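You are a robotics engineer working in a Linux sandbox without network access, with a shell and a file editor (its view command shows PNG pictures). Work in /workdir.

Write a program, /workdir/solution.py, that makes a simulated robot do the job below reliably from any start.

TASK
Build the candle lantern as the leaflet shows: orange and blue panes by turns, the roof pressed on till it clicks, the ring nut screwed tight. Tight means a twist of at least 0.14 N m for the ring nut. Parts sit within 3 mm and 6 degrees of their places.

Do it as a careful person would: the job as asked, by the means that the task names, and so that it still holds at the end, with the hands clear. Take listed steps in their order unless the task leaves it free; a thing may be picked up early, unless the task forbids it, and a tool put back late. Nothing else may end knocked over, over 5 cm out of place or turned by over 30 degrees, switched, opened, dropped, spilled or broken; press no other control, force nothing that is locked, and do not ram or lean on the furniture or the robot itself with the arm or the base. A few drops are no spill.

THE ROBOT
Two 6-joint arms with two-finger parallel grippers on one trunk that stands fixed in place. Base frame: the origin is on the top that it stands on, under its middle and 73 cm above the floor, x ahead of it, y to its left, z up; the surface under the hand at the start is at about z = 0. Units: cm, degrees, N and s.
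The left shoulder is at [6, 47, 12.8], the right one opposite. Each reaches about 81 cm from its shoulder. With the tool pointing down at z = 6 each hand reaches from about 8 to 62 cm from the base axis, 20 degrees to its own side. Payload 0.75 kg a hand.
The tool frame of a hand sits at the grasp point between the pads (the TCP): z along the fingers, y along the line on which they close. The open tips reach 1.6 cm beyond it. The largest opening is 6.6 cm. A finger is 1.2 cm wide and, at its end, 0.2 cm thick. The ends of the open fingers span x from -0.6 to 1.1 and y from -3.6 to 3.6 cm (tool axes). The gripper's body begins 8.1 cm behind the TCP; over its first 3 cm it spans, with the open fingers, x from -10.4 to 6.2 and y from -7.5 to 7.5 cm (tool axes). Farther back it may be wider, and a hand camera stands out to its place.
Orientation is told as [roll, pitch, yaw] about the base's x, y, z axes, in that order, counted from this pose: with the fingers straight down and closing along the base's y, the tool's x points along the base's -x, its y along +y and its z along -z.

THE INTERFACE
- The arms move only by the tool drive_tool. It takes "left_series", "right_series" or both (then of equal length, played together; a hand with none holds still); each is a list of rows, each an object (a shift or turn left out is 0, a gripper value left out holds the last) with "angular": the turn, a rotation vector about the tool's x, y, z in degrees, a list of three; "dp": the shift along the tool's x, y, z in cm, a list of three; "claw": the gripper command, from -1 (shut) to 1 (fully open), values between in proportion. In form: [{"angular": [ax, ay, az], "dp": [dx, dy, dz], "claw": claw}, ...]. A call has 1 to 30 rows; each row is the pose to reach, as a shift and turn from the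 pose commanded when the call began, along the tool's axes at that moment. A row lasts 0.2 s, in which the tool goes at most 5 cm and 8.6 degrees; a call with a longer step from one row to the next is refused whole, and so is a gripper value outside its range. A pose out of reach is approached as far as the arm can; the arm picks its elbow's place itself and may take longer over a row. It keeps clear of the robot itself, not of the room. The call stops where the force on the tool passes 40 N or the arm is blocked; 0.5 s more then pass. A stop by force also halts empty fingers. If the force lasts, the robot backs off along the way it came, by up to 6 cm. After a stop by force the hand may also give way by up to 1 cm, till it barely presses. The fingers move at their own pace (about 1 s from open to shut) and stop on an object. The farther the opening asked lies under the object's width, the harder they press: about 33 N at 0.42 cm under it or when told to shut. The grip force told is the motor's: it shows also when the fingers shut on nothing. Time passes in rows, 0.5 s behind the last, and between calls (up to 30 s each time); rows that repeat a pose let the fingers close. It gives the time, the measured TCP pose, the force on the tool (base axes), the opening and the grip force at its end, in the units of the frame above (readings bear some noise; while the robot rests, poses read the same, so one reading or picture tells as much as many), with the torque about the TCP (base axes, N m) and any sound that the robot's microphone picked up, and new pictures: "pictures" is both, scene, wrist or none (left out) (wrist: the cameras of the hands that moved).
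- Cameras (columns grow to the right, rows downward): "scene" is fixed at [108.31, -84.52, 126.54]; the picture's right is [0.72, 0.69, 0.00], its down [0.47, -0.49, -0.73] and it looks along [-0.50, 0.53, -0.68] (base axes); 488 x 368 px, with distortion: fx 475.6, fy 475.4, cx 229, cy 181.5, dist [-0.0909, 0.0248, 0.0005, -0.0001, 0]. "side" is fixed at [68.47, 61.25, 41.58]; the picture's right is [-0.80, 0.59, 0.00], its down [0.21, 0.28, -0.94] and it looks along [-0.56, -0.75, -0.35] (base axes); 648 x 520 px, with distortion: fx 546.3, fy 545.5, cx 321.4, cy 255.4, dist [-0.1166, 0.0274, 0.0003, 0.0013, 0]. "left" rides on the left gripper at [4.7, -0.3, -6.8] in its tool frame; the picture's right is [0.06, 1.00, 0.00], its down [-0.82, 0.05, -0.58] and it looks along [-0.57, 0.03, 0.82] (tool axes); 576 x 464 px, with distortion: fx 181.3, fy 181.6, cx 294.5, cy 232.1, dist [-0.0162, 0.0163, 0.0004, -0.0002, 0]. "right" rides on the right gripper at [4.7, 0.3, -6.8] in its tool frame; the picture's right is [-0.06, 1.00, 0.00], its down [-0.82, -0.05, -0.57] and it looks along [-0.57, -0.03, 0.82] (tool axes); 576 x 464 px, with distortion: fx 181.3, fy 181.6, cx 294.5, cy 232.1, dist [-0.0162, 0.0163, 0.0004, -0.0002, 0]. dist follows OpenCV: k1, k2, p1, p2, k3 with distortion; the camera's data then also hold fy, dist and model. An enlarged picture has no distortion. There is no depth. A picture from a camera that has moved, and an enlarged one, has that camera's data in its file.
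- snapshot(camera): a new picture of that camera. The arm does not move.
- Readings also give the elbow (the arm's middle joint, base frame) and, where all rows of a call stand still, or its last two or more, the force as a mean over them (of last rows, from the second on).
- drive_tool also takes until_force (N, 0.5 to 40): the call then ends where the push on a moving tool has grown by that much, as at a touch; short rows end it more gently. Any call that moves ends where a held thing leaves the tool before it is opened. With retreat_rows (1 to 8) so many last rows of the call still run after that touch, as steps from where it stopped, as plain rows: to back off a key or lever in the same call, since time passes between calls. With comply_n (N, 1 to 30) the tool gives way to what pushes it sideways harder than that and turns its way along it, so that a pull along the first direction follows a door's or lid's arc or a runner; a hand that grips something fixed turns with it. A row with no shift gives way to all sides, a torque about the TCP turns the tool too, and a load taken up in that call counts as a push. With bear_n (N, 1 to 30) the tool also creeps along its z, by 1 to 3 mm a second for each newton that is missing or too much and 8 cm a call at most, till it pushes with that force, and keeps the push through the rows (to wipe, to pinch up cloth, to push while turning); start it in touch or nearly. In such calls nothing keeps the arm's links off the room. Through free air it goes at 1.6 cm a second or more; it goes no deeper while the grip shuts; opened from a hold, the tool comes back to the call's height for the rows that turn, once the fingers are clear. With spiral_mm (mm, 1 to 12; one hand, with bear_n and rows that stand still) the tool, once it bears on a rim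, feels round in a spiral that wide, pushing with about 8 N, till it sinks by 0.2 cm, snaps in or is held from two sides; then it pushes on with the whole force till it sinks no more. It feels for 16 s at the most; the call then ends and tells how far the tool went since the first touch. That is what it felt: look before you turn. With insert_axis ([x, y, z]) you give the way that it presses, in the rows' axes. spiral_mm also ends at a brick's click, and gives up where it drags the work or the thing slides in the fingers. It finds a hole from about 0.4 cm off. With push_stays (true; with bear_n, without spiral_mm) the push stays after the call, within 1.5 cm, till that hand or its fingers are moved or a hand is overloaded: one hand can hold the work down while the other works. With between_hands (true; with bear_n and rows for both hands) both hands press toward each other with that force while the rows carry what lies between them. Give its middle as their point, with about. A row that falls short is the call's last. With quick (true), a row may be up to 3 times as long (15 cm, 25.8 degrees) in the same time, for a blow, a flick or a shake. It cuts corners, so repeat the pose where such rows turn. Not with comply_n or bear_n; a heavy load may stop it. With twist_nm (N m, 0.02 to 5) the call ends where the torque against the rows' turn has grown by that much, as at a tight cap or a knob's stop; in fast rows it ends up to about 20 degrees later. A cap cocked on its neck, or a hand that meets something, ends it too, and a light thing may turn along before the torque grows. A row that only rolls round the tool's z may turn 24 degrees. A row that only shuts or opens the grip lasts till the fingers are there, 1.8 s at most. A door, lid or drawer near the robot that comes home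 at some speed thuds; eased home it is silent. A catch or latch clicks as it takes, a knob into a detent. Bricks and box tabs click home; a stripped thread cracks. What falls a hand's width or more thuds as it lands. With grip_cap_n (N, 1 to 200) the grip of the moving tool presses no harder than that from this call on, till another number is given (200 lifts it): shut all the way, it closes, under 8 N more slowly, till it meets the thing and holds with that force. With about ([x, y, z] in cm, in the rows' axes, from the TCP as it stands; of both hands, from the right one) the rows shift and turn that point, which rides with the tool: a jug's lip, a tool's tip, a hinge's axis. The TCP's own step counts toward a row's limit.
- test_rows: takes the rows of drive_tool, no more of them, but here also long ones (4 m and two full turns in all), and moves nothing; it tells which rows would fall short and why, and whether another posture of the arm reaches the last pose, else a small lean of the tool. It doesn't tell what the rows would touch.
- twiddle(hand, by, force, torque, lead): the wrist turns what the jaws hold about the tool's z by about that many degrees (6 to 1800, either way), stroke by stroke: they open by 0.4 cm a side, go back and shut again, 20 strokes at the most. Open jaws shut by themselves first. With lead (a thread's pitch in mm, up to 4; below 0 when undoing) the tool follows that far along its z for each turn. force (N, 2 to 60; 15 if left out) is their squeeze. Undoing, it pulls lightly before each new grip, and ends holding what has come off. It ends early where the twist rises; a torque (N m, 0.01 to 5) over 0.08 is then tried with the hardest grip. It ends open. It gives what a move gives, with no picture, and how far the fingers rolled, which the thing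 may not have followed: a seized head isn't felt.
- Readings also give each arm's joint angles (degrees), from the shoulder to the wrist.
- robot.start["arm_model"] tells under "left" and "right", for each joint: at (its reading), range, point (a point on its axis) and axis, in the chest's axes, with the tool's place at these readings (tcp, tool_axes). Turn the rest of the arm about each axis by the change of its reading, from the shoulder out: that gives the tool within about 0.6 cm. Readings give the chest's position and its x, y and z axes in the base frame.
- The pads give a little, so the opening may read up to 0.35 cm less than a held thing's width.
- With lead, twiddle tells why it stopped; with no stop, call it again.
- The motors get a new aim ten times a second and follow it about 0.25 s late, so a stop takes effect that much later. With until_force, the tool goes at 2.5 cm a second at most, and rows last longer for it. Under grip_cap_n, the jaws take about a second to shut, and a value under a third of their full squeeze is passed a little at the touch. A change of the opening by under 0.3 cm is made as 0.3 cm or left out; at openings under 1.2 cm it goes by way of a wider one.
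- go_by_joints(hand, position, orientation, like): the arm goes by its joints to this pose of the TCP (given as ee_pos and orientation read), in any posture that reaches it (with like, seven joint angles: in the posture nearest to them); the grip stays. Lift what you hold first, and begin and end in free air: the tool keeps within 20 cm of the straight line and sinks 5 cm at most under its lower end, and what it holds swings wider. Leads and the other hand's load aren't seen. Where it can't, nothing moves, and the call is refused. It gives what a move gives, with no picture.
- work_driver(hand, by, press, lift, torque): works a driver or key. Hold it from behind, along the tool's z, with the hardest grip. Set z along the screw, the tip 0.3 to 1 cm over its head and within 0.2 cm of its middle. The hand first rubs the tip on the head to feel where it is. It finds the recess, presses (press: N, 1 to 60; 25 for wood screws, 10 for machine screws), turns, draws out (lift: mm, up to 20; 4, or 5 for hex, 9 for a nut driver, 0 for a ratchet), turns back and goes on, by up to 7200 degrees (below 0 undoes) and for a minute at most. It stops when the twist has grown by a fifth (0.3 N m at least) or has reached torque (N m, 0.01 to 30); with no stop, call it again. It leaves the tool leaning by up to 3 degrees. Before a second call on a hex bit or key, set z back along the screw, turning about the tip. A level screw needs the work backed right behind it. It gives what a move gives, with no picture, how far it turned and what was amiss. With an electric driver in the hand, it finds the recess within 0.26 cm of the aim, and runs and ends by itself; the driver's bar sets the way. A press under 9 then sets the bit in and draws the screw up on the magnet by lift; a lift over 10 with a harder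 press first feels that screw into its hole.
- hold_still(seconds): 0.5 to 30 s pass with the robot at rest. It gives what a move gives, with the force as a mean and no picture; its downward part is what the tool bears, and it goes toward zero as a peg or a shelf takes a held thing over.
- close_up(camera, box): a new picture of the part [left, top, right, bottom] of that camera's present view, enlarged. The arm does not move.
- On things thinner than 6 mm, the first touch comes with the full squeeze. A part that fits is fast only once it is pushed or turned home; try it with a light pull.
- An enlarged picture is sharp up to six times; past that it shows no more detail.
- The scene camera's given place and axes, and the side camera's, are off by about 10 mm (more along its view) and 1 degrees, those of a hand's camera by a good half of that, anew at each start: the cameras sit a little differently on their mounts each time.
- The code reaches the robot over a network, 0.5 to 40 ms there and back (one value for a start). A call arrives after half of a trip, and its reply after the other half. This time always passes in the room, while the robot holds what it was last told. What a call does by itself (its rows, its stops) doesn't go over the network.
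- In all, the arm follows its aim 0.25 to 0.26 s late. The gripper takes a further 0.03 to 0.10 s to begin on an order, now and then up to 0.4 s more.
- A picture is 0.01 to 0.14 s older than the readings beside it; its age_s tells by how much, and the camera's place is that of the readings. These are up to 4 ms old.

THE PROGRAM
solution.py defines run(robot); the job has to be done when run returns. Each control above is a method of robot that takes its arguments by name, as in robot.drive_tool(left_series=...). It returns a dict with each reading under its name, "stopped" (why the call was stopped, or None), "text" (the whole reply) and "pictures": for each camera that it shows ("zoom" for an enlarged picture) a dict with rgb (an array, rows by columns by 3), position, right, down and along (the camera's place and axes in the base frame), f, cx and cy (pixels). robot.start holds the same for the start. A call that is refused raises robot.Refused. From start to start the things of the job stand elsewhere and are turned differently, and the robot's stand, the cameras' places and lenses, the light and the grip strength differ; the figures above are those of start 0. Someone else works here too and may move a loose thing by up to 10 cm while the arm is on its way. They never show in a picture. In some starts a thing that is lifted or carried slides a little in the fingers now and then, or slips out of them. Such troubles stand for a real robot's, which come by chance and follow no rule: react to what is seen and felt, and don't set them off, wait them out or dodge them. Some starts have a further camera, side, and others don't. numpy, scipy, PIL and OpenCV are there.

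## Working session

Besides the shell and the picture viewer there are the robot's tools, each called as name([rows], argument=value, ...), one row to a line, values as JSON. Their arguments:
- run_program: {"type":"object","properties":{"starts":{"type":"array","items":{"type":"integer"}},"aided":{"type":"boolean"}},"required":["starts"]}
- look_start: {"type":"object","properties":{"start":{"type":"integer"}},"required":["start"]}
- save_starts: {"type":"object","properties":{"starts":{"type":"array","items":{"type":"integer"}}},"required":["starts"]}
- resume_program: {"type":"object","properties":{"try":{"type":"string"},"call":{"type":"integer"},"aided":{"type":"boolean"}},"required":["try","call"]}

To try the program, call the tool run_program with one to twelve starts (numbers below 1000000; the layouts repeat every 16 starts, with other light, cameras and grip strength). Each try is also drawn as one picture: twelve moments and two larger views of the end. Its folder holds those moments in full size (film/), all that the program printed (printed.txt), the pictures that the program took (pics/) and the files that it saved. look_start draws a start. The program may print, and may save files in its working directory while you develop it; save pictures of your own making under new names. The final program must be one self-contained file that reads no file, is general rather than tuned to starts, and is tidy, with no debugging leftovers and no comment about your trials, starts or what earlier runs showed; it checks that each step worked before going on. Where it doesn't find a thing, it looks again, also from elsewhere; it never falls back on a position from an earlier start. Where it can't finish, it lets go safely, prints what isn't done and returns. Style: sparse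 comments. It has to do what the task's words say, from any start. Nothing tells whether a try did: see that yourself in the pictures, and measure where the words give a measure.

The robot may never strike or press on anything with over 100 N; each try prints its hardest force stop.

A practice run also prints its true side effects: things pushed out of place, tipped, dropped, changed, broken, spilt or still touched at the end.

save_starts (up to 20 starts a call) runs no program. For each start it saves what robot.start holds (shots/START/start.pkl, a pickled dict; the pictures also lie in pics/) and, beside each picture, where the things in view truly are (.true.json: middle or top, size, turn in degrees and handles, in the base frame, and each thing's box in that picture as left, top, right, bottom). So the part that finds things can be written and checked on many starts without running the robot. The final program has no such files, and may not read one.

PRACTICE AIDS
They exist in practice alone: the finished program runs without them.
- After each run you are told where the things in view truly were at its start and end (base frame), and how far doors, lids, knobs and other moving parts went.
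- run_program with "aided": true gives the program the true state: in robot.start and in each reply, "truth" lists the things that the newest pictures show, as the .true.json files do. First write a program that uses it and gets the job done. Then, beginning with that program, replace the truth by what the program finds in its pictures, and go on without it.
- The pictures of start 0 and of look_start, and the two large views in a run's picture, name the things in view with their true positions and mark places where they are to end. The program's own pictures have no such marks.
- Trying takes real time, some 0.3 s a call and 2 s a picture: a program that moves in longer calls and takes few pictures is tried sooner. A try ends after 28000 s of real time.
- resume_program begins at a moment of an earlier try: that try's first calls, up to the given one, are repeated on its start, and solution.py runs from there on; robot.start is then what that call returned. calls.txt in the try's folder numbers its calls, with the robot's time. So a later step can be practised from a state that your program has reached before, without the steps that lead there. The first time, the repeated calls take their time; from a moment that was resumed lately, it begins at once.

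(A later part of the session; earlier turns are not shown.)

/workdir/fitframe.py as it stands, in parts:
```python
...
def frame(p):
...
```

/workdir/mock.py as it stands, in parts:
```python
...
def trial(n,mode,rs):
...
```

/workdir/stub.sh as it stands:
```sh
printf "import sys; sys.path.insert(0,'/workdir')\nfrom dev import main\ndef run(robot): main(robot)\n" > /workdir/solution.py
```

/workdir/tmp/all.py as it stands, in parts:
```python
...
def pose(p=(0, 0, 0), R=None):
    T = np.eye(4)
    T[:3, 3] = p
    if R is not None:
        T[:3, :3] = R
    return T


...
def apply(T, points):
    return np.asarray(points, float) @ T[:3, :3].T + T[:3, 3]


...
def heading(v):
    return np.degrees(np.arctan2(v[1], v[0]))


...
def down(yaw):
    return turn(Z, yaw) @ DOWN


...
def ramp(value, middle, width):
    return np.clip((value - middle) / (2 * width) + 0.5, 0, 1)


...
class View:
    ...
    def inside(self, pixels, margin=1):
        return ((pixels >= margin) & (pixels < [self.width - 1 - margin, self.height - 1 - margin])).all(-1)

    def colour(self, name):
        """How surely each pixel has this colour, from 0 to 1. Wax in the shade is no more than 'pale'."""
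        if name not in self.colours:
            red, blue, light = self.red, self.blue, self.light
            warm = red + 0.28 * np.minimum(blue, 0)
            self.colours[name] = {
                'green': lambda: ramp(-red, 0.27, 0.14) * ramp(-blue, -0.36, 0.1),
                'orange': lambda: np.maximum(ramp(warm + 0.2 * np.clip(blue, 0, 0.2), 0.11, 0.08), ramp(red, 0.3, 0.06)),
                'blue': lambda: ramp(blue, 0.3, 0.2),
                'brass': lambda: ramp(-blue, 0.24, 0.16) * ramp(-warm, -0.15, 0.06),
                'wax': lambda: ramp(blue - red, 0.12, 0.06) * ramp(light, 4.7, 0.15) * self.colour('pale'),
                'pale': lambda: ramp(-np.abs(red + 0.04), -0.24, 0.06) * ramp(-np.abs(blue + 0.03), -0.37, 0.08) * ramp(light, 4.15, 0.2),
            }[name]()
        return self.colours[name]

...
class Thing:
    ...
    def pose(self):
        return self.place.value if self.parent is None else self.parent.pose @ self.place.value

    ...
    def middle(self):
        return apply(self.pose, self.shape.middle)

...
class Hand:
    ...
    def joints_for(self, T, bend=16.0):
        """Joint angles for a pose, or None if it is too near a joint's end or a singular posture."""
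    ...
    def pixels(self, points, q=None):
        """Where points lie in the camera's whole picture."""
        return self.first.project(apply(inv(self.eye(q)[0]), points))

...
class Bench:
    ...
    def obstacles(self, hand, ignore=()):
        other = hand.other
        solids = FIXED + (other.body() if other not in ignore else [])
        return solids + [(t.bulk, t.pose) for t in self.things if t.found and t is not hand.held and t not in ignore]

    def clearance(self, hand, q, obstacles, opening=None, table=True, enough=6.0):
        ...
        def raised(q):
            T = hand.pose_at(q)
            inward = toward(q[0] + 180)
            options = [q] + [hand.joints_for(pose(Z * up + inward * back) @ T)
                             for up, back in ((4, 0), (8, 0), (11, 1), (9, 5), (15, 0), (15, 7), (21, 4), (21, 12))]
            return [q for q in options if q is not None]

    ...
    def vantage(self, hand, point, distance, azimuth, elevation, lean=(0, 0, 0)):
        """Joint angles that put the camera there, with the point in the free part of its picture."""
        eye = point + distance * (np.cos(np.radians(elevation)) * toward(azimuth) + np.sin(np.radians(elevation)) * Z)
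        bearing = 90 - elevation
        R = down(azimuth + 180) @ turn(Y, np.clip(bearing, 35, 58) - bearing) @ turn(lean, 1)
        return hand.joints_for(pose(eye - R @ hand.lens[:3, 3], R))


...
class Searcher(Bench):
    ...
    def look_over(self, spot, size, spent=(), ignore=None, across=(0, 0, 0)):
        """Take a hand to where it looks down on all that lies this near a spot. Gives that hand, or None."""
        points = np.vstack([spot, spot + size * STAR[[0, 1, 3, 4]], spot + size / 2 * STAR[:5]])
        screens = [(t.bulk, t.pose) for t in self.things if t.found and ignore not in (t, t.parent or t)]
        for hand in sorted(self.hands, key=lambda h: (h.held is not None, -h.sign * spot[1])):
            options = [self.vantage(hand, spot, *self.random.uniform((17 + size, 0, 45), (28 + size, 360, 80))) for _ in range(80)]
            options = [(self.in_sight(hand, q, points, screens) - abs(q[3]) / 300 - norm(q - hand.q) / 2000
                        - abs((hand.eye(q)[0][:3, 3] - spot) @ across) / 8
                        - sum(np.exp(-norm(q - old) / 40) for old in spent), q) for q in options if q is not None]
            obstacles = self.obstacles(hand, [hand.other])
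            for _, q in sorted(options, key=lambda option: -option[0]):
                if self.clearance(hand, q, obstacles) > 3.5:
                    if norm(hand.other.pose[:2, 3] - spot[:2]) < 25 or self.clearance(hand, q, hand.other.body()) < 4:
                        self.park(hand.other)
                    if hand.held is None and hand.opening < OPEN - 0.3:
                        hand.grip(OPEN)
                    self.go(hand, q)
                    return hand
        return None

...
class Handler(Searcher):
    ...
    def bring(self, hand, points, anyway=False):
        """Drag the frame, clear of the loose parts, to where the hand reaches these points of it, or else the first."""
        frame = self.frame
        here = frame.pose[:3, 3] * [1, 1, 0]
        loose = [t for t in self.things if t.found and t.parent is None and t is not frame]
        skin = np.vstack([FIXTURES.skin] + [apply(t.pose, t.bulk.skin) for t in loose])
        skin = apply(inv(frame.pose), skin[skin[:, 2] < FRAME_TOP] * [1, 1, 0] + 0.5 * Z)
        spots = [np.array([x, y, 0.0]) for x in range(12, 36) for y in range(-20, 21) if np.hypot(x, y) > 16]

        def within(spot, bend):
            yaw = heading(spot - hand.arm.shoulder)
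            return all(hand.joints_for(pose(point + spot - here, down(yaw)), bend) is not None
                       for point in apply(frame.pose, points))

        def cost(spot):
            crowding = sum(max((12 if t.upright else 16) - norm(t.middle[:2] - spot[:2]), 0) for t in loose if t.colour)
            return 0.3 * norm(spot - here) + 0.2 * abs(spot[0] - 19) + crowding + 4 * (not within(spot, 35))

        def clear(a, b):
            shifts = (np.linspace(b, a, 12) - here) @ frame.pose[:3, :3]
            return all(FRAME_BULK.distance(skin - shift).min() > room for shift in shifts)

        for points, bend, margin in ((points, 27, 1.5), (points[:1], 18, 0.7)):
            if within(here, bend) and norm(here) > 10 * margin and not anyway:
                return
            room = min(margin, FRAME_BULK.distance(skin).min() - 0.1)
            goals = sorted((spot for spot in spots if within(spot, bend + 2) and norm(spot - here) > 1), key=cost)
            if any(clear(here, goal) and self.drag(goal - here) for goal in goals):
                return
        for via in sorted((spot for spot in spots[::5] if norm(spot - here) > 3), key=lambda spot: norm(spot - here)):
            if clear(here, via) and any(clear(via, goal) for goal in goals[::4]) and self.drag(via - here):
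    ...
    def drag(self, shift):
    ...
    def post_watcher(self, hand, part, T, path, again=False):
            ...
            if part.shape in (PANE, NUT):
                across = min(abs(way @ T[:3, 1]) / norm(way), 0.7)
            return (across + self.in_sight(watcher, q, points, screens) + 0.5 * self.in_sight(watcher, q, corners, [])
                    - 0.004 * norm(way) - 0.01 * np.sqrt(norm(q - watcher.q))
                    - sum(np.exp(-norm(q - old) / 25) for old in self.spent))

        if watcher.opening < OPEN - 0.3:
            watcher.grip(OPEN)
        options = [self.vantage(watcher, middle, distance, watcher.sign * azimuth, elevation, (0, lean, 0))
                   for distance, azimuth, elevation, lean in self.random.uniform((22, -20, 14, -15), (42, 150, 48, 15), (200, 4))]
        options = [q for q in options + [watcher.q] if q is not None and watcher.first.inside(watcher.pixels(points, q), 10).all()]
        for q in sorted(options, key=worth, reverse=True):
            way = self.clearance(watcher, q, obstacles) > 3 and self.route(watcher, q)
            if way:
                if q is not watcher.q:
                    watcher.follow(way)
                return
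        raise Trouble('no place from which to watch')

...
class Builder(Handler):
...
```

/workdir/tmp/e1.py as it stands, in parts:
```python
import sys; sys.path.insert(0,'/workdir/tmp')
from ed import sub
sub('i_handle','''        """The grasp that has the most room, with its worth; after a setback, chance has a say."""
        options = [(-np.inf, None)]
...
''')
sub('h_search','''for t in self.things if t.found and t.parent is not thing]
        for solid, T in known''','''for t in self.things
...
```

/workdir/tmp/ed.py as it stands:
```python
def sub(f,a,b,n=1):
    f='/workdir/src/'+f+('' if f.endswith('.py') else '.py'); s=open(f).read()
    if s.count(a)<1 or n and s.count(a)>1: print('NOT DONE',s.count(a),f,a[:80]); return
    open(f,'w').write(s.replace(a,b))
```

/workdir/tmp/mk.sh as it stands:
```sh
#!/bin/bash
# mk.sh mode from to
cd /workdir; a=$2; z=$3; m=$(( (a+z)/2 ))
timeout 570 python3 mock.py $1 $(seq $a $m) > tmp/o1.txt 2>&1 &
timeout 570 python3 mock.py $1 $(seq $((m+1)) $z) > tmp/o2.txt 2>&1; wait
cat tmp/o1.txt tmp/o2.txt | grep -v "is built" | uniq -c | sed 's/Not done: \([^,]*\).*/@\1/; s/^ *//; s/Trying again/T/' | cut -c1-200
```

```bash
cd /workdir && cat > tmp/e2.py <<'E'
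import sys; sys.path.insert(0,'/workdir/tmp')
from ed import sub
sub('i_handle','''        def within(spot, bend):
            yaw = heading(spot - hand.arm.shoulder)
            return all(hand.joints_for(pose(point + spot - here, down(yaw)), bend) is not None
                       for point in apply(frame.pose, points))

        def cost(spot):
            crowding = sum(max((12 if t.upright else 16) - norm(t.middle[:2] - spot[:2]), 0) for t in loose if t.colour)
            return 0.3 * norm(spot - here) + 0.2 * abs(spot[0] - 19) + crowding + 4 * (not within(spot, 35))

        def clear(a, b):
            shifts = (np.linspace(b, a, 12) - here) @ frame.pose[:3, :3]
            return all(FRAME_BULK.distance(skin - shift).min() > room for shift in shifts)

        for points, bend, margin in ((points, 27, 1.5), (points[:1], 18, 0.7)):
            if within(here, bend) and norm(here) > 10 * margin and not anyway:
                return
            room = min(margin, FRAME_BULK.distance(skin).min() - 0.1)
            goals = sorted((spot for spot in spots if within(spot, bend + 2) and norm(spot - here) > 1), key=cost)
            if any(clear(here, goal) and self.drag(goal - here) for goal in goals):
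                return
''','''        present_gap = FRAME_BULK.distance(skin).min()

        def within(spot, needed, bend):
            yaw = heading(spot - hand.arm.shoulder)
            return all(hand.joints_for(pose(point + spot - here, down(yaw)), bend) is not None
                       for point in apply(frame.pose, needed))

        def cost(spot):
            crowding = sum(max((12 if t.upright else 16) - norm(t.middle[:2] - spot[:2]), 0) for t in loose if t.colour)
            return 0.3 * norm(spot - here) + 0.2 * abs(spot[0] - 19) + crowding + 4 * (not within(spot, points, 35))

        def clear(a, b, margin=0.7):
            shifts = (np.linspace(b, a, 12) - here) @ frame.pose[:3, :3]
            return all(FRAME_BULK.distance(skin - shift).min() > min(margin, present_gap - 0.1) for shift in shifts)

        for needed, bend, margin, from_mast in ((points, 27, 1.5, 15), (points[:1], 18, 0.7, 0)):
            if within(here, needed, bend) and norm(here) > from_mast and not anyway:
                return
            goals = sorted((spot for spot in spots if within(spot, needed, bend + 2) and norm(spot - here) > 1), key=cost)
            if any(clear(here, goal, margin) and self.drag(goal - here) for goal in goals):
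                return
''')
sub('i_handle','''np.hypot(x, y) > 16]

        present_gap''','''np.hypot(x, y) > 16]
        present_gap''')
sub('c_vision','''                'pale': lambda: ramp(-np.abs(red + 0.04), -0.24, 0.06) * ramp(-np.abs(blue + 0.03), -0.37, 0.08) * ramp(light, 4.15, 0.2),
''','''                'pale': lambda: (ramp(-np.abs(red + 0.04), -0.24, 0.06) * ramp(-np.abs(blue + 0.03), -0.37, 0.08)
                                 * ramp(light, 4.15, 0.2)),
''')
sub('i_handle','''        options = [self.vantage(watcher, middle, distance, watcher.sign * azimuth, elevation, (0, lean, 0))
                   for distance, azimuth, elevation, lean in self.random.uniform((22, -20, 14, -15), (42, 150, 48, 15), (200, 4))]
        options = [q for q in options + [watcher.q] if q is not None and watcher.first.inside(watcher.pixels(points, q), 10).all()]
''','''        draws = self.random.uniform((22, -20, 14, -15), (42, 150, 48, 15), (200, 4))
        options = [self.vantage(watcher, middle, distance, watcher.sign * azimuth, elevation, (0, lean, 0))
                   for distance, azimuth, elevation, lean in draws] + [watcher.q]
        options = [q for q in options if q is not None and watcher.first.inside(watcher.pixels(points, q), 10).all()]
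''')
sub('h_search','''            options = [self.vantage(hand, spot, *self.random.uniform((17 + size, 0, 45), (28 + size, 360, 80))) for _ in range(80)]
''','''            draws = self.random.uniform((17 + size, 0, 45), (28 + size, 360, 80), (80, 3))
            options = [self.vantage(hand, spot, *draw) for draw in draws]
''')
E
python3 tmp/e2.py; cat > tmp/why2.py <<'E'
import sys; sys.path.insert(0,'/workdir')
from mock import *
_r=Builder.recover; n=[0]
def rec(b,t):
    n[0]+=1
    if n[0]<4:
        traceback.print_exception(t,limit=-4,file=sys.stdout)
        for h in b.hands: print(h.side,h.q.round(0),h.pose[:3,3].round(1),h.held and (h.held.name,h.held.place.value[:3].round(2).tolist()),'clear',b.clearance(h,h.q,b.obstacles(h)))
        print([(t.name[:8],t.middle.round(0).tolist()) for t in b.things if t.parent is None])
    _r(b,t)
Builder.recover=rec
for k in map(int,sys.argv[2:]): trial(k%16,sys.argv[1],k)
E
python3 tmp/why2.py l 5 | cut -c1-260 | grep -v '\^\^'
```

```text
Trying again: no place from which to watch.
Traceback (most recent call last):
  File "/workdir/src/j_job.py", line 63, in fit_pane
    hand = self.enter(pane, [seats[0], seats[0] @ spin(Z, 180)], FRAME_TOP - FLOOR, 2.0, also=seats[1:])
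  File "/workdir/src/i_handle.py", line 374, in enter
    self.post_watcher(hand, part, hovering, path)
  File "/workdir/mock.py", line 51, in lpost
    w0=hand.other.eye()[0][:3,3]-T[:3,3]; _post(b,hand,part,T,path,again); w1=hand.other.eye()[0][:3,3]-T[:3,3]
  File "/workdir/src/i_handle.py", line 340, in post_watcher
    raise Trouble('no place from which to watch')
dev.Trouble: no place from which to watch
left [ -48.   -3.   70.  -28.   84. -137.] [26.3 10.6 39.4] None clear 1.3404102376341918
right [ 76.  30.  47.   0. 103. -15.] [18.3  0.9 22.5] ('blue pane', [[-1.0, 0.0, 0.0, -0.05], [0.0, 1.0, 0.0, -0.0], [-0.0, 0.0, -1.0, 9.78]]) clear 1.1854817196667136
[('frame', [24.0, 1.0, 6.0]), ('roof', [-1.0, 21.0, 4.0]), ('ring nut', [10.0, -8.0, 1.0]), ('rack', [22.0, -27.0, 1.0]), ('rack', [27.0, 29.0, 1.0])]
Trying again: no free way for the right arm.
Traceback (most recent call last):
  File "/workdir/src/h_search.py", line 166, in is_seen
    hand = self.look_over(thing.middle, thing.shape.radius, ignore=thing)
  File "/workdir/src/h_search.py", line 110, in look_over
    self.park(hand.other)
  File "/workdir/src/g_scene.py", line 183, in park
    self.go(hand, hand.rest)
  File "/workdir/src/g_scene.py", line 178, in go
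    raise Trouble(f'no free way for the {hand.side} arm')
dev.Trouble: no free way for the right arm
left [ -48.   -3.   70.  -28.   84. -137.] [26.3 10.6 39.4] None clear 1.3404102376341918
right [ 76.  30.  47.   0. 103. -15.] [18.3  0.9 22.5] ('blue pane', [[-1.0, 0.0, 0.0, -0.05], [0.0, 1.0, 0.0, -0.0], [-0.0, 0.0, -1.0, 9.78]]) clear 1.1854817196667136
[('frame', [24.0, 1.0, 6.0]), ('roof', [-1.0, 21.0, 4.0]), ('ring nut', [10.0, -8.0, 1.0]), ('rack', [22.0, -27.0, 1.0]), ('rack', [27.0, 29.0, 1.0])]
Trying again: no free way for the right arm.
Traceback (most recent call last):
  File "/workdir/src/h_search.py", line 166, in is_seen
    hand = self.look_over(thing.middle, thing.shape.radius, ignore=thing)
  File "/workdir/src/h_search.py", line 110, in look_over
    self.park(hand.other)
  File "/workdir/src/g_scene.py", line 183, in park
    self.go(hand, hand.rest)
  File "/workdir/src/g_scene.py", line 178, in go
    raise Trouble(f'no free way for the {hand.side} arm')
dev.Trouble: no free way for the right arm
left [ -48.   -3.   70.  -28.   84. -137.] [26.3 10.6 39.4] None clear 1.3404102376341918
right [ 76.  30.  47.   0. 103. -15.] [18.3  0.9 22.5] ('blue pane', [[-1.0, 0.0, 0.0, -0.05], [0.0, 1.0, 0.0, -0.0], [-0.0, 0.0, -1.0, 9.78]]) clear 1.1854817196667136
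[('frame', [24.0, 1.0, 6.0]), ('roof', [-1.0, 21.0, 4.0]), ('ring nut', [10.0, -8.0, 1.0]), ('rack', [22.0, -27.0, 1.0]), ('rack', [27.0, 29.0, 1.0])]
Trying again: no free way for the right arm.
Trying again: no free way for the right arm.
Trying again: no free way for the right arm.
Trying again: no free way for the right arm.
Trying again: no free way for the right arm.
Giving up: no free way for the right arm. Not done: blue pane 3, the roof, the ring nut.
5  calls 265 looks 67 cpu 18 hold:r hold:l~39 cand:r~11 cand:l~50 drag(26,-6) drag(26,-4) pane:l~53 drag(19,6) drag(24,1) pane:r~50
```

```bash
cd /workdir && cat > tmp/e3.py <<'E'
import sys; sys.path.insert(0,'/workdir/tmp')
from ed import sub
sub('g_scene','''        paths.sort(key=lambda path: norm(np.diff(path, axis=0) * lever, axis=1).sum())
''','''        paths.sort(key=lambda path: norm(np.diff(path, axis=0) * lever, axis=1).sum())
        sidesteps = [hand.joints_for(pose(shift) @ hand.pose) for shift in box(*[(0, 7, -7)] * 3)[1:]]
        paths += [[hand.q, a, b, goal] for a in sidesteps if a is not None for b in raised(goal)[:3]]
''')
E
python3 tmp/e3.py; python3 tmp/why2.py l 5 | cut -c1-260 | grep -v '\^\^' | tail -12;  python3 tmp/why2.py l 15 | cut -c1-260 | grep -v '\^\^' | head -14
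```

```text
The lantern is built.
5  calls 390 looks 88 cpu 22 hold:r hold:l~39 cand:r~11 cand:l~50 drag(26,-6) drag(26,-4) pane:l~53 drag(19,6) drag(24,1) pane:r~50 roof:l sep58/d31 nut:r~19 nut:l~65
Trying again: no room to grasp the blue pane.
Traceback (most recent call last):
  File "/workdir/src/i_handle.py", line 283, in fetch
    self.seize(hand, part, grasps, width)
  File "/workdir/mock.py", line 46, in lseize
    _seize(b,hand,part,g,w); t=angle_between(hand.pose[:3,2],-Z)
  File "/workdir/src/i_handle.py", line 103, in seize
    self.clasp(hand, part, grasps, width)
  File "/workdir/src/i_handle.py", line 78, in clasp
    raise Trouble(f'no room to grasp the {thing.name}', thing)
dev.Trouble: no room to grasp the blue pane
left [-80.  21.  75.   0.  85.  35.] [13.6  1.5 16. ] None clear 2.8500078212518574
right [ 13. -19. 104.   0.  95.   0.] [ 31. -41.  26.] None clear 6.0
[('frame', [19.0, -1.0, 6.0]), ('roof', [-1.0, 22.0, 4.0]), ('ring nut', [2.0, -10.0, 1.0]), ('rack', [8.0, -30.0, 1.0]), ('blue pan', [17.0, 43.0, 3.0]), ('rack', [22.0, 31.0, 1.0])]
```

```bash
cd /workdir && sh tmp/mk.sh - 0 15 2>&1 | cut -c1-150; sh stub.sh
```

```text
1 0  calls 313 looks 72 cpu 19 hold:r drag(20,-3) cand:l drag(19,5) roof:l sep53/d30 nut:r nut:l~48
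1 1  calls 295 looks 70 cpu 18 hold:r cand:r drag(18,5) roof:l sep54/d36 nut:r nut:l~50
1 2  calls 312 looks 72 cpu 20 hold:r cand:l drag(19,-3) drag(18,4) roof:l sep91/d39 nut:r nut:l~53
1 3  calls 313 looks 72 cpu 18 hold:r drag(20,-3) cand:l drag(19,4) roof:l sep84/d29 nut:r nut:l~47
1 4  calls 313 looks 72 cpu 18 hold:r cand:l drag(19,-4) drag(18,5) roof:l sep78/d31 nut:r nut:l~47
1 5  calls 309 looks 72 cpu 17 hold:r cand:l drag(26,-6) drag(19,6) roof:l sep55/d41 nut:r~19 nut:l~54
1 6  calls 290 looks 70 cpu 15 hold:r cand:r drag(29,10) roof:l sep79/d38 nut:r nut:l~53
1 7  calls 311 looks 72 cpu 18 hold:r cand:l drag(19,-3) drag(19,5) roof:l sep74/d36 nut:r nut:l~48
1 8  calls 314 looks 72 cpu 17 hold:r cand:l drag(24,-6) drag(25,8) roof:l sep66/d28 nut:r~32 nut:l~57
1 9  calls 327 looks 74 cpu 19 hold:r drag(20,-3) cand:l drag(19,-5) drag(18,5) roof:l sep62/d36 nut:r nut:l~54
1 10  calls 298 looks 70 cpu 18 hold:r cand:l drag(19,5) roof:l sep83/d29 nut:r nut:l~51
1 11  calls 311 looks 72 cpu 17 hold:r cand:l drag(21,-4) drag(19,5) roof:l sep58/d38 nut:r nut:l~53
1 T: the ring nut is not where it was.
1 12  calls 318 looks 74 cpu 18 hold:r cand:r drag(21,5) roof:l sep52/d33 nut:r~19 nut:r nut:l~48
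1 13  calls 306 looks 72 cpu 21 hold:r cand:r drag(20,-4) drag(18,4) roof:l sep81/d33 nut:r~18 nut:l~58
1 14  calls 291 looks 70 cpu 17 hold:r cand:r drag(19,5) roof:l sep54/d36 nut:r~11 nut:l~50
1 15  calls 324 looks 74 cpu 18 hold:r drag(20,-3) cand:l drag(19,-5) drag(19,5) roof:l sep64/d37 nut:r~11 nut:l~48
```

run_program(starts=[124,125,126,127,128,129,130,131,132,133,134,135], aided=true)

```text
start 124: the program ran to its end; ended at 947 s after 595 calls; force stops 0; side effects: none; picture: runs/036_start124/film.png
truly, at the start (base frame, cm): lantern frame middle [21.9, -4.8, 5.8], turned 171.0 degrees; candle holder middle [15.8, -36.3, 2.6], turned -108.0 degrees; short candle middle [14.0, 9.5, 2.9], turned -46.0 degrees; orange pane middle [14.6, -26.7, 5.6], turned -170.0 degrees; orange pane middle [13.9, -22.8, 5.6], turned -170.0 degrees; orange pane middle [13.2, -18.8, 5.6], turned -170.0 degrees; blue pane middle [25.7, 32.5, 5.6], turned 167.0 degrees; blue pane middle [26.6, 36.4, 5.6], turned 167.0 degrees; blue pane middle [27.5, 40.3, 5.6], turned 167.0 degrees; lantern roof middle [4.7, 26.4, 4.2], turned 96.0 degrees; ring nut middle [8.5, -5.4, 1.4], turned -33.0 degrees; pane holder middle [26.6, 36.3, 1.3], turned 77.0 degrees; pane holder middle [13.9, -22.6, 1.3], turned 100.0 degrees
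truly, at the end (base frame, cm): lantern frame middle [20.9, 4.8, 5.8], turned 170.0 degrees; candle holder middle [20.9, 4.8, 4.0], turned -64.0 degrees; short candle middle [20.9, 4.8, 7.7], turned -53.0 degrees; orange pane middle [19.9, -0.9, 6.4], turned 170.0 degrees; orange pane middle [26.3, 6.7, 6.4], turned -70.0 degrees; orange pane middle [16.6, 8.5, 6.4], turned -130.0 degrees; blue pane middle [25.3, 1.2, 6.4], turned 50.0 degrees; blue pane middle [22.0, 10.4, 6.4], turned 170.0 degrees; blue pane middle [15.5, 3.0, 6.4], turned 110.0 degrees; lantern roof middle [20.9, 4.8, 14.9], turned 110.0 degrees; ring nut middle [20.9, 4.8, 20.6], turned -115.0 degrees; pane holder middle [26.6, 36.3, 1.3], turned 76.0 degrees; pane holder middle [13.8, -22.6, 1.3], turned 100.0 degrees
Trying again: the ring nut is not where it was.
   at c401 v97 [('l', [20.9, 4.8, 22.4], 4.49, None), ('r', [24.1, -18.0, 8.4], 3.35, None)]
The lantern is built.
survey c42 v16 | take_stock c81 v34 | [] | holder c115 v42 | candle c152 v50 | orange c181 v56 | orange c212 v62 | orange c241 v68 | blue c287 v76 | blue c316 v82 | blue c350 v88 | <snap c377> | roof c380 v95 | ng nut c591 v108 cpu 50

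start 125: the program ran to its end; ended at 900 s after 555 calls; force stops 0; side effects: none; picture: runs/036_start125/film.png
truly, at the start (base frame, cm): lantern frame middle [18.8, -0.7, 5.8], turned -67.0 degrees; candle holder middle [2.3, -25.6, 2.6], turned -122.0 degrees; short candle middle [4.8, 9.6, 2.9], turned 90.0 degrees; orange pane middle [24.3, -30.5, 5.6], turned -151.0 degrees; orange pane middle [22.4, -27.0, 5.6], turned -151.0 degrees; orange pane middle [20.5, -23.5, 5.6], turned -151.0 degrees; blue pane middle [20.7, 25.7, 5.6], turned 164.0 degrees; blue pane middle [21.8, 29.6, 5.6], turned 164.0 degrees; blue pane middle [22.9, 33.4, 5.6], turned 164.0 degrees; lantern roof middle [1.3, 21.9, 4.2], turned 89.0 degrees; ring nut middle [4.7, -9.7, 1.4], turned -142.0 degrees; pane holder middle [21.8, 29.5, 1.3], turned 74.0 degrees; pane holder middle [22.4, -26.9, 1.3], turned 119.0 degrees
truly, at the end (base frame, cm): lantern frame middle [19.1, 3.9, 5.8], turned -71.0 degrees; candle holder middle [19.1, 3.9, 4.0], turned -134.0 degrees; short candle middle [19.2, 3.9, 7.7], turned 76.0 degrees; orange pane middle [18.0, -1.7, 6.4], turned 169.0 degrees; orange pane middle [24.5, 5.7, 6.4], turned -71.0 degrees; orange pane middle [14.8, 7.6, 6.4], turned -131.0 degrees; blue pane middle [23.4, 0.2, 6.4], turned 49.0 degrees; blue pane middle [20.2, 9.5, 6.4], turned 169.0 degrees; blue pane middle [13.8, 2.0, 6.4], turned 109.0 degrees; lantern roof middle [19.1, 3.9, 14.9], turned 109.0 degrees; ring nut middle [19.1, 3.9, 20.6], turned -115.0 degrees; pane holder middle [21.8, 29.5, 1.3], turned 74.0 degrees; pane holder middle [22.4, -27.0, 1.3], turned 118.0 degrees
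The lantern is built.
survey c43 v16 | take_stock c64 v26 | [] | holder c98 v34 | candle c132 v42 | orange c175 v50 | orange c205 v56 | orange c233 v62 | blue c282 v70 | blue c310 v76 | blue c339 v82 | <snap c373> | roof c376 v89 | ng nut c551 v98 cpu 47

start 126: the program ran to its end; ended at 901 s after 569 calls; force stops 0; side effects: none; picture: runs/036_start126/film.png
truly, at the start (base frame, cm): lantern frame middle [16.9, -7.6, 5.8], turned -88.0 degrees; candle holder middle [4.5, -25.5, 2.6], turned 123.0 degrees; short candle middle [32.8, 0.7, 2.9], turned -116.0 degrees; orange pane middle [24.8, -40.9, 5.6], turned -163.0 degrees; orange pane middle [23.7, -37.1, 5.6], turned -163.0 degrees; orange pane middle [22.5, -33.3, 5.6], turned -163.0 degrees; blue pane middle [30.1, 13.3, 5.6], turned 166.0 degrees; blue pane middle [31.1, 17.2, 5.6], turned 166.0 degrees; blue pane middle [32.0, 21.1, 5.6], turned 166.0 degrees; lantern roof middle [4.3, 15.9, 4.2], turned 79.0 degrees; ring nut middle [5.5, -16.1, 1.4], turned -5.0 degrees; pane holder middle [31.0, 17.1, 1.3], turned 76.0 degrees; pane holder middle [23.6, -37.0, 1.3], turned 107.0 degrees
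truly, at the end (base frame, cm): lantern frame middle [18.7, 5.2, 5.8], turned -87.0 degrees; candle holder middle [18.7, 5.2, 4.0], turned 154.0 degrees; short candle middle [18.7, 5.2, 7.7], turned -86.0 degrees; orange pane middle [16.0, 0.1, 6.4], turned -27.0 degrees; orange pane middle [24.4, 5.4, 6.4], turned -87.0 degrees; orange pane middle [15.6, 10.0, 6.4], turned -147.0 degrees; blue pane middle [21.7, 0.3, 6.4], turned 33.0 degrees; blue pane middle [21.2, 10.3, 6.4], turned 153.0 degrees; blue pane middle [13.0, 4.9, 6.4], turned 93.0 degrees; lantern roof middle [18.7, 5.2, 14.9], turned 93.0 degrees; ring nut middle [18.7, 5.2, 20.6], turned 66.0 degrees; pane holder middle [23.6, -37.1, 1.3], turned 107.0 degrees; pane holder middle [31.0, 17.4, 1.3], turned 76.0 degrees
Trying again: the candle holder is not where it was.
   at c65 v28 [('r', [4.8, -25.6, 11.8], 5.1, None)]
Trying again: the left arm stopped in row 5 (left hand): the held thing left the tool; the commanded pose is now the measured one.
   at c332 v83 [('l', [13.1, 5.0, 14.2], 0.0, 'blue pane')]
Trying again: the left arm cannot reach.
   at c411 v98 [('l', [18.7, 5.5, 24.2], 0.42, 'ring nut')]
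The lantern is built.
survey c38 v16 | take_stock c61 v27 | ['rack 0.5 -0'] | holder c109 v38 | candle c145 v46 | orange c174 v52 | orange c202 v58 | orange c230 v64 | blue c275 v72 | blue c302 v78 | blue c342 v85 | <snap c374> | roof c377 v92 | ng nut c565 v104 cpu 46

start 127: the program ran to its end; ended at 954 s after 590 calls; force stops 0; side effects: none; picture: runs/036_start127/film.png
truly, at the start (base frame, cm): lantern frame middle [27.0, -6.3, 5.8], turned -55.0 degrees; candle holder middle [27.3, -29.8, 2.6], turned -81.0 degrees; short candle middle [19.0, 14.5, 2.9], turned 107.0 degrees; orange pane middle [9.7, -33.4, 5.6], turned -161.0 degrees; orange pane middle [8.4, -29.6, 5.6], turned -161.0 degrees; orange pane middle [7.1, -25.8, 5.6], turned -161.0 degrees; blue pane middle [21.1, 27.5, 5.6], turned 167.0 degrees; blue pane middle [22.0, 31.4, 5.6], turned 167.0 degrees; blue pane middle [22.9, 35.3, 5.6], turned 167.0 degrees; lantern roof middle [-1.2, 21.7, 4.2], turned 89.0 degrees; ring nut middle [2.3, -9.7, 1.4], turned -121.0 degrees; pane holder middle [22.0, 31.2, 1.3], turned 77.0 degrees; pane holder middle [8.3, -29.5, 1.3], turned 109.0 degrees
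truly, at the end (base frame, cm): lantern frame middle [18.8, 4.6, 5.8], turned -59.0 degrees; candle holder middle [18.8, 4.6, 4.0], turned -71.0 degrees; short candle middle [18.8, 4.6, 7.7], turned 107.0 degrees; orange pane middle [13.9, 1.6, 6.4], turned -59.0 degrees; orange pane middle [23.8, 1.8, 6.4], turned -119.0 degrees; orange pane middle [18.6, 10.2, 6.4], turned -179.0 degrees; blue pane middle [18.8, -1.2, 6.4], turned -179.0 degrees; blue pane middle [23.6, 7.6, 6.4], turned 121.0 degrees; blue pane middle [13.8, 7.4, 6.4], turned 61.0 degrees; lantern roof middle [18.8, 4.6, 14.9], turned 122.0 degrees; ring nut middle [18.8, 4.6, 20.6], turned -101.0 degrees; pane holder middle [22.0, 31.3, 1.3], turned 78.0 degrees; pane holder middle [8.4, -29.5, 1.3], turned 110.0 degrees
The lantern is built.
survey c40 v16 | take_stock c73 v32 | ['roof 0.5 0', 'ring nut 0.5 1 lying', 'blue pane 0.7 0', 'blue pane 0.7 0', 'blue pane 0.7 0', 'rack 0.8 0'] | holder c104 v40 | candle c154 v50 | orange c199 v58 | orange c228 v64 | orange c256 v70 | blue c302 v78 | blue c330 v84 | blue c371 v94 | <snap c405> | roof c408 v101 | ng nut c586 v110 cpu 55

start 128: the program ran to its end; ended at 951 s after 579 calls; force stops 0; side effects: none; picture: runs/036_start128/film.png
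truly, at the start (base frame, cm): lantern frame middle [26.4, -10.3, 5.8], turned 89.0 degrees; candle holder middle [16.8, 9.0, 2.6], turned -146.0 degrees; short candle middle [25.1, 7.9, 2.9], turned 140.0 degrees; orange pane middle [21.7, -34.5, 5.6], turned 160.0 degrees; orange pane middle [23.1, -30.8, 5.6], turned 160.0 degrees; orange pane middle [24.5, -27.0, 5.6], turned 160.0 degrees; blue pane middle [25.2, 16.9, 5.6], turned -164.0 degrees; blue pane middle [24.0, 20.7, 5.6], turned -164.0 degrees; blue pane middle [22.9, 24.6, 5.6], turned -164.0 degrees; lantern roof middle [4.3, 16.1, 4.2], turned 95.0 degrees; ring nut middle [6.8, -15.7, 1.4], turned 129.0 degrees; pane holder middle [24.1, 20.6, 1.3], turned 106.0 degrees; pane holder middle [23.2, -30.7, 1.3], turned 70.0 degrees
truly, at the end (base frame, cm): lantern frame middle [19.3, 5.3, 5.8], turned 86.0 degrees; candle holder middle [19.2, 5.3, 4.0], turned 177.0 degrees; short candle middle [19.2, 5.3, 7.7], turned 158.0 degrees; orange pane middle [16.0, 0.6, 6.4], turned -34.0 degrees; orange pane middle [25.0, 5.0, 6.4], turned -94.0 degrees; orange pane middle [16.8, 10.4, 6.4], turned -154.0 degrees; blue pane middle [21.8, 0.2, 6.4], turned 26.0 degrees; blue pane middle [22.4, 10.1, 6.4], turned 146.0 degrees; blue pane middle [13.5, 5.8, 6.4], turned 86.0 degrees; lantern roof middle [19.3, 5.3, 14.9], turned 147.0 degrees; ring nut middle [19.3, 5.3, 20.6], turned 87.0 degrees; pane holder middle [23.2, -30.6, 1.3], turned 69.0 degrees; pane holder middle [24.1, 20.8, 1.3], turned 107.0 degrees
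The lantern is built.
survey c43 v16 | take_stock c71 v28 | ['rack 0.5 1'] | holder c106 v36 | candle c158 v46 | orange c193 v52 | orange c224 v58 | orange c252 v64 | blue c300 v72 | blue c328 v78 | blue c356 v84 | <snap c390> | roof c393 v91 | ng nut c575 v100 cpu 46

start 129: the program ran to its end; ended at 884 s after 543 calls; force stops 0; side effects: none; picture: runs/036_start129/film.png
truly, at the start (base frame, cm): lantern frame middle [14.6, -5.1, 5.8], turned 86.0 degrees; candle holder middle [27.4, -18.7, 2.6], turned -49.0 degrees; short candle middle [25.5, -0.7, 2.9], turned -159.0 degrees; orange pane middle [22.8, -37.7, 5.6], turned -166.0 degrees; orange pane middle [21.8, -33.8, 5.6], turned -166.0 degrees; orange pane middle [20.9, -30.0, 5.6], turned -166.0 degrees; blue pane middle [26.7, 17.2, 5.6], turned -143.0 degrees; blue pane middle [24.3, 20.4, 5.6], turned -143.0 degrees; blue pane middle [21.9, 23.6, 5.6], turned -143.0 degrees; lantern roof middle [5.5, 16.9, 4.2], turned 88.0 degrees; ring nut middle [17.7, -22.2, 1.4], turned 171.0 degrees; pane holder middle [24.4, 20.3, 1.3], turned 127.0 degrees; pane holder middle [21.8, -33.7, 1.3], turned 104.0 degrees
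truly, at the end (base frame, cm): lantern frame middle [18.1, 4.5, 5.8], turned 86.0 degrees; candle holder middle [18.1, 4.6, 4.0], turned -17.0 degrees; short candle middle [18.1, 4.6, 7.7], turned 107.0 degrees; orange pane middle [14.9, -0.3, 6.4], turned -34.0 degrees; orange pane middle [23.8, 4.2, 6.4], turned -94.0 degrees; orange pane middle [15.5, 9.6, 6.4], turned -154.0 degrees; blue pane middle [20.7, -0.6, 6.4], turned -154.0 degrees; blue pane middle [21.2, 9.3, 6.4], turned -33.0 degrees; blue pane middle [12.4, 4.9, 6.4], turned -93.0 degrees; lantern roof middle [18.1, 4.5, 14.9], turned 87.0 degrees; ring nut middle [18.1, 4.5, 20.6], turned -92.0 degrees; pane holder middle [21.8, -33.8, 1.3], turned 104.0 degrees; pane holder middle [24.3, 20.3, 1.3], turned 127.0 degrees
The lantern is built.
survey c44 v17 | take_stock c60 v24 | ['frame 0.5 0', 'candle 0.5 0', 'blue pane 0.7 -0', 'blue pane 0.7 -0', 'blue pane 0.8 -0', 'rack 0.9 -0'] | holder c90 v32 | candle c143 v42 | orange c170 v48 | orange c200 v54 | orange c227 v60 | blue c271 v68 | blue c301 v74 | blue c332 v80 | <snap c361> | roof c364 v87 | ng nut c539 v96 cpu 44

start 130: the program ran to its end; ended at 952 s after 588 calls; force stops 0; side effects: none; picture: runs/036_start130/film.png
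truly, at the start (base frame, cm): lantern frame middle [22.7, 0.2, 5.8], turned 170.0 degrees; candle holder middle [24.7, -26.3, 2.6], turned -91.0 degrees; short candle middle [27.0, 14.3, 2.9], turned 65.0 degrees; orange pane middle [15.3, -33.9, 5.6], turned 177.0 degrees; orange pane middle [15.5, -29.9, 5.6], turned 177.0 degrees; orange pane middle [15.7, -25.9, 5.6], turned 177.0 degrees; blue pane middle [23.4, 21.4, 5.6], turned 154.0 degrees; blue pane middle [25.1, 25.0, 5.6], turned 154.0 degrees; blue pane middle [26.9, 28.6, 5.6], turned 154.0 degrees; lantern roof middle [4.4, 23.8, 4.2], turned -92.0 degrees; ring nut middle [8.7, -18.4, 1.4], turned -51.0 degrees; pane holder middle [25.1, 24.9, 1.3], turned 64.0 degrees; pane holder middle [15.5, -29.8, 1.3], turned 87.0 degrees
truly, at the end (base frame, cm): lantern frame middle [18.6, 3.6, 5.8], turned 165.0 degrees; candle holder middle [18.6, 3.6, 4.0], turned -171.0 degrees; short candle middle [18.6, 3.6, 7.7], turned 46.0 degrees; orange pane middle [17.0, -1.9, 6.4], turned 165.0 degrees; orange pane middle [24.1, 5.0, 6.4], turned -75.0 degrees; orange pane middle [14.5, 7.6, 6.4], turned -135.0 degrees; blue pane middle [22.6, -0.5, 6.4], turned 45.0 degrees; blue pane middle [20.0, 9.1, 6.4], turned 165.0 degrees; blue pane middle [13.0, 2.1, 6.4], turned 105.0 degrees; lantern roof middle [18.6, 3.6, 14.9], turned -75.0 degrees; ring nut middle [18.6, 3.6, 20.6], turned -106.0 degrees; pane holder middle [25.0, 25.1, 1.3], turned 63.0 degrees; pane holder middle [15.5, -29.6, 1.3], turned 87.0 degrees
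Trying again: the right arm stopped in row 5 (right hand): the held thing left the tool; the commanded pose is now the measured one.
   at c174 v53 [('l', [29.9, 41.6, 26.2], 2.92, None), ('r', [15.4, -33.9, 15.7], 0.0, 'orange pane')]
The lantern is built.
survey c42 v17 | take_stock c78 v34 | ['candle 0.5 0', 'blue pane 0.6 -1', 'blue pane 0.6 -1', 'blue pane 0.7 -1', 'rack 0.7 -1'] | holder c110 v42 | candle c150 v50 | orange c223 v65 | orange c252 v71 | orange c279 v77 | blue c323 v85 | blue c353 v91 | blue c382 v97 | <snap c413> | roof c416 v104 | ng nut c584 v112 cpu 51

start 131: the program ran to its end; ended at 987 s after 595 calls; force stops 0; side effects: none; picture: runs/036_start131/film.png
truly, at the start (base frame, cm): lantern frame middle [23.5, -7.3, 5.8], turned -1.0 degrees; candle holder middle [9.4, -12.5, 2.6], turned 0.0 degrees; short candle middle [31.2, 7.0, 2.9], turned -57.0 degrees; orange pane middle [18.4, -39.7, 5.6], turned 163.0 degrees; orange pane middle [19.6, -35.9, 5.6], turned 163.0 degrees; orange pane middle [20.7, -32.1, 5.6], turned 163.0 degrees; blue pane middle [24.7, 17.7, 5.6], turned -167.0 degrees; blue pane middle [23.8, 21.6, 5.6], turned -167.0 degrees; blue pane middle [22.9, 25.5, 5.6], turned -167.0 degrees; lantern roof middle [4.5, 15.5, 4.2], turned 179.0 degrees; ring nut middle [15.4, -24.4, 1.4], turned -23.0 degrees; pane holder middle [23.8, 21.5, 1.3], turned 103.0 degrees; pane holder middle [19.6, -35.8, 1.3], turned 73.0 degrees
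truly, at the end (base frame, cm): lantern frame middle [19.2, 4.5, 5.8], turned -5.0 degrees; candle holder middle [19.2, 4.4, 4.0], turned -2.0 degrees; short candle middle [19.2, 4.4, 7.7], turned -8.0 degrees; orange pane middle [18.8, -1.2, 6.4], turned 175.0 degrees; orange pane middle [24.4, 6.9, 6.4], turned -65.0 degrees; orange pane middle [14.5, 7.6, 6.4], turned -125.0 degrees; blue pane middle [24.0, 1.2, 6.4], turned 55.0 degrees; blue pane middle [19.6, 10.1, 6.4], turned 175.0 degrees; blue pane middle [14.1, 2.0, 6.4], turned 115.0 degrees; lantern roof middle [19.2, 4.5, 14.9], turned 175.0 degrees; ring nut middle [19.2, 4.5, 20.6], turned -109.0 degrees; pane holder middle [19.5, -35.9, 1.3], turned 72.0 degrees; pane holder middle [23.7, 21.7, 1.3], turned 103.0 degrees
Trying again: the ring nut is not where it was.
   at c423 v97 [('l', [12.0, 23.8, 9.7], 1.21, None)]
The lantern is built.
survey c40 v16 | take_stock c64 v27 | ['orange pane 0.7 1', 'orange pane 0.7 1', 'orange pane 0.6 1', 'rack 0.7 1'] | holder c103 v36 | candle c154 v46 | orange c187 v52 | orange c220 v58 | orange c247 v64 | blue c294 v72 | blue c321 v78 | blue c349 v84 | <snap c377> | roof c380 v91 | ng nut c591 v105 cpu 51

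start 132: the program ran to its end; ended at 952 s after 595 calls; force stops 0; side effects: none; picture: runs/036_start132/film.png
truly, at the start (base frame, cm): lantern frame middle [17.8, -0.2, 5.8], turned -94.0 degrees; candle holder middle [6.4, -24.0, 2.6], turned 57.0 degrees; short candle middle [25.5, 13.6, 2.9], turned -166.0 degrees; orange pane middle [18.8, -27.6, 5.6], turned 180.0 degrees; orange pane middle [18.8, -23.6, 5.6], turned 180.0 degrees; orange pane middle [18.8, -19.6, 5.6], turned 180.0 degrees; blue pane middle [22.5, 24.1, 5.6], turned 169.0 degrees; blue pane middle [23.2, 28.0, 5.6], turned 169.0 degrees; blue pane middle [24.0, 32.0, 5.6], turned 169.0 degrees; lantern roof middle [-2.1, 17.7, 4.2], turned 93.0 degrees; ring nut middle [4.2, -15.3, 1.4], turned 96.0 degrees; pane holder middle [23.2, 27.9, 1.3], turned 79.0 degrees; pane holder middle [18.8, -23.5, 1.3], turned 90.0 degrees
truly, at the end (base frame, cm): lantern frame middle [18.0, 4.9, 5.8], turned -92.0 degrees; candle holder middle [18.0, 4.9, 4.0], turned 27.0 degrees; short candle middle [18.0, 5.0, 7.7], turned -130.0 degrees; orange pane middle [14.9, 0.1, 6.4], turned -32.0 degrees; orange pane middle [23.8, 4.6, 6.4], turned -92.0 degrees; orange pane middle [15.3, 9.9, 6.4], turned -152.0 degrees; blue pane middle [20.7, -0.2, 6.4], turned 28.0 degrees; blue pane middle [21.0, 9.8, 6.4], turned 148.0 degrees; blue pane middle [12.3, 5.2, 6.4], turned 88.0 degrees; lantern roof middle [18.0, 4.9, 14.9], turned 148.0 degrees; ring nut middle [18.0, 4.9, 20.6], turned 60.0 degrees; pane holder middle [23.2, 28.0, 1.3], turned 78.0 degrees; pane holder middle [18.8, -23.7, 1.3], turned 88.0 degrees
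The lantern is built.
survey c41 v16 | take_stock c80 v34 | ['orange pane 0.5 0', 'orange pane 0.5 0', 'rack 0.5 0'] | holder c119 v42 | candle c158 v50 | orange c214 v62 | orange c243 v68 | orange c271 v74 | blue c314 v82 | blue c342 v88 | blue c374 v94 | <snap c403> | roof c406 v101 | ng nut c591 v110 cpu 48

start 133: the program ran to its end; ended at 957 s after 583 calls; force stops 0; side effects: none; picture: runs/036_start133/film.png
truly, at the start (base frame, cm): lantern frame middle [14.6, 4.9, 5.8], turned 91.0 degrees; candle holder middle [18.0, -10.3, 2.6], turned 155.0 degrees; short candle middle [28.9, 5.9, 2.9], turned 14.0 degrees; orange pane middle [24.7, -30.6, 5.6], turned -146.0 degrees; orange pane middle [22.5, -27.3, 5.6], turned -146.0 degrees; orange pane middle [20.3, -24.0, 5.6], turned -146.0 degrees; blue pane middle [27.5, 24.8, 5.6], turned -170.0 degrees; blue pane middle [26.8, 28.7, 5.6], turned -170.0 degrees; blue pane middle [26.1, 32.6, 5.6], turned -170.0 degrees; lantern roof middle [-1.0, 21.0, 4.2], turned 90.0 degrees; ring nut middle [10.4, -8.1, 1.4], turned 115.0 degrees; pane holder middle [26.8, 28.6, 1.3], turned 100.0 degrees; pane holder middle [22.4, -27.2, 1.3], turned 124.0 degrees
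truly, at the end (base frame, cm): lantern frame middle [19.9, 5.2, 5.8], turned 90.0 degrees; candle holder middle [19.9, 5.2, 4.0], turned 133.0 degrees; short candle middle [19.8, 5.2, 7.7], turned 104.0 degrees; orange pane middle [17.0, 0.2, 6.4], turned -30.0 degrees; orange pane middle [25.6, 5.3, 6.4], turned -90.0 degrees; orange pane middle [16.9, 10.1, 6.4], turned -150.0 degrees; blue pane middle [22.8, 0.3, 6.4], turned 30.0 degrees; blue pane middle [22.6, 10.2, 6.4], turned 150.0 degrees; blue pane middle [14.2, 5.2, 6.4], turned 90.0 degrees; lantern roof middle [19.9, 5.2, 14.9], turned 91.0 degrees; ring nut middle [19.9, 5.2, 20.6], turned -87.0 degrees; pane holder middle [26.7, 28.7, 1.3], turned 100.0 degrees; pane holder middle [22.4, -27.2, 1.3], turned 124.0 degrees
The lantern is built.
survey c46 v17 | take_stock c79 v33 | ['blue pane 0.5 -0', 'blue pane 0.5 -0', 'blue pane 0.6 -0', 'rack 0.6 -0'] | holder c114 v41 | candle c152 v49 | orange c197 v57 | orange c228 v63 | orange c262 v69 | blue c308 v77 | blue c339 v83 | blue c372 v89 | <snap c402> | roof c405 v96 | ng nut c579 v106 cpu 54

start 134: the program ran to its end; ended at 876 s after 542 calls; force stops 0; side effects: none; picture: runs/036_start134/film.png
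truly, at the start (base frame, cm): lantern frame middle [27.9, -11.5, 5.8], turned 171.0 degrees; candle holder middle [-8.2, -17.4, 2.6], turned -171.0 degrees; short candle middle [24.7, 2.0, 2.9], turned 125.0 degrees; orange pane middle [6.5, -29.6, 5.6], turned 173.0 degrees; orange pane middle [7.0, -25.6, 5.6], turned 173.0 degrees; orange pane middle [7.5, -21.6, 5.6], turned 173.0 degrees; blue pane middle [14.6, 17.3, 5.6], turned 148.0 degrees; blue pane middle [16.7, 20.7, 5.6], turned 148.0 degrees; blue pane middle [18.9, 24.1, 5.6], turned 148.0 degrees; lantern roof middle [-3.0, 14.8, 4.2], turned 92.0 degrees; ring nut middle [14.2, 3.3, 1.4], turned 147.0 degrees; pane holder middle [16.7, 20.6, 1.3], turned 58.0 degrees; pane holder middle [7.0, -25.5, 1.3], turned 83.0 degrees
truly, at the end (base frame, cm): lantern frame middle [29.4, 9.3, 5.8], turned 169.0 degrees; candle holder middle [29.4, 9.3, 4.0], turned 126.0 degrees; short candle middle [29.4, 9.3, 7.7], turned 113.0 degrees; orange pane middle [28.2, 3.7, 6.4], turned -11.0 degrees; orange pane middle [34.7, 11.2, 6.4], turned 109.0 degrees; orange pane middle [25.0, 13.0, 6.4], turned 49.0 degrees; blue pane middle [33.7, 5.6, 6.4], turned 49.0 degrees; blue pane middle [30.4, 14.9, 6.4], turned 169.0 degrees; blue pane middle [24.0, 7.4, 6.4], turned 109.0 degrees; lantern roof middle [29.4, 9.3, 14.9], turned 170.0 degrees; ring nut middle [29.4, 9.3, 20.6], turned -84.0 degrees; pane holder middle [16.7, 20.8, 1.3], turned 57.0 degrees; pane holder middle [7.0, -25.5, 1.3], turned 83.0 degrees
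The lantern is built.
survey c41 v16 | take_stock c71 v30 | ['rack 0.5 0'] | holder c103 v38 | candle c138 v46 | orange c178 v56 | orange c208 v62 | orange c237 v68 | blue c283 v76 | blue c311 v82 | blue c339 v88 | <snap c366> | roof c369 v95 | ng nut c538 v104 cpu 43

start 135: the program ran to its end; ended at 932 s after 577 calls; force stops 0; side effects: none; picture: runs/036_start135/film.png
truly, at the start (base frame, cm): lantern frame middle [19.0, 0.2, 5.8], turned -83.0 degrees; candle holder middle [13.8, -20.1, 2.6], turned -16.0 degrees; short candle middle [31.1, 1.8, 2.9], turned -155.0 degrees; orange pane middle [27.1, -24.2, 5.6], turned -170.0 degrees; orange pane middle [26.4, -20.2, 5.6], turned -170.0 degrees; orange pane middle [25.7, -16.3, 5.6], turned -170.0 degrees; blue pane middle [15.7, 20.4, 5.6], turned 147.0 degrees; blue pane middle [17.9, 23.8, 5.6], turned 147.0 degrees; blue pane middle [20.1, 27.1, 5.6], turned 147.0 degrees; lantern roof middle [-1.3, 25.5, 4.2], turned 92.0 degrees; ring nut middle [5.6, -11.2, 1.4], turned 26.0 degrees; pane holder middle [26.4, -20.1, 1.3], turned 100.0 degrees; pane holder middle [17.8, 23.7, 1.3], turned 57.0 degrees
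truly, at the end (base frame, cm): lantern frame middle [18.9, 5.1, 5.8], turned -80.0 degrees; candle holder middle [18.9, 5.1, 4.0], turned -42.0 degrees; short candle middle [18.9, 5.1, 7.7], turned -58.0 degrees; orange pane middle [16.9, -0.3, 6.4], turned -20.0 degrees; orange pane middle [24.5, 6.1, 6.4], turned -80.0 degrees; orange pane middle [15.1, 9.4, 6.4], turned -140.0 degrees; blue pane middle [22.5, 0.7, 6.4], turned 40.0 degrees; blue pane middle [20.8, 10.4, 6.4], turned 160.0 degrees; blue pane middle [13.2, 4.1, 6.4], turned 100.0 degrees; lantern roof middle [18.9, 5.1, 14.9], turned 160.0 degrees; ring nut middle [18.9, 5.1, 20.6], turned -123.0 degrees; pane holder middle [26.3, -20.2, 1.3], turned 101.0 degrees; pane holder middle [17.8, 23.7, 1.3], turned 56.0 degrees
The lantern is built.
survey c41 v16 | take_stock c77 v33 | ['roof 0.5 -1'] | holder c111 v41 | candle c153 v49 | orange c198 v57 | orange c228 v63 | orange c258 v69 | blue c303 v77 | blue c331 v83 | blue c362 v89 | <snap c392> | roof c395 v96 | ng nut c573 v105 cpu 49
```

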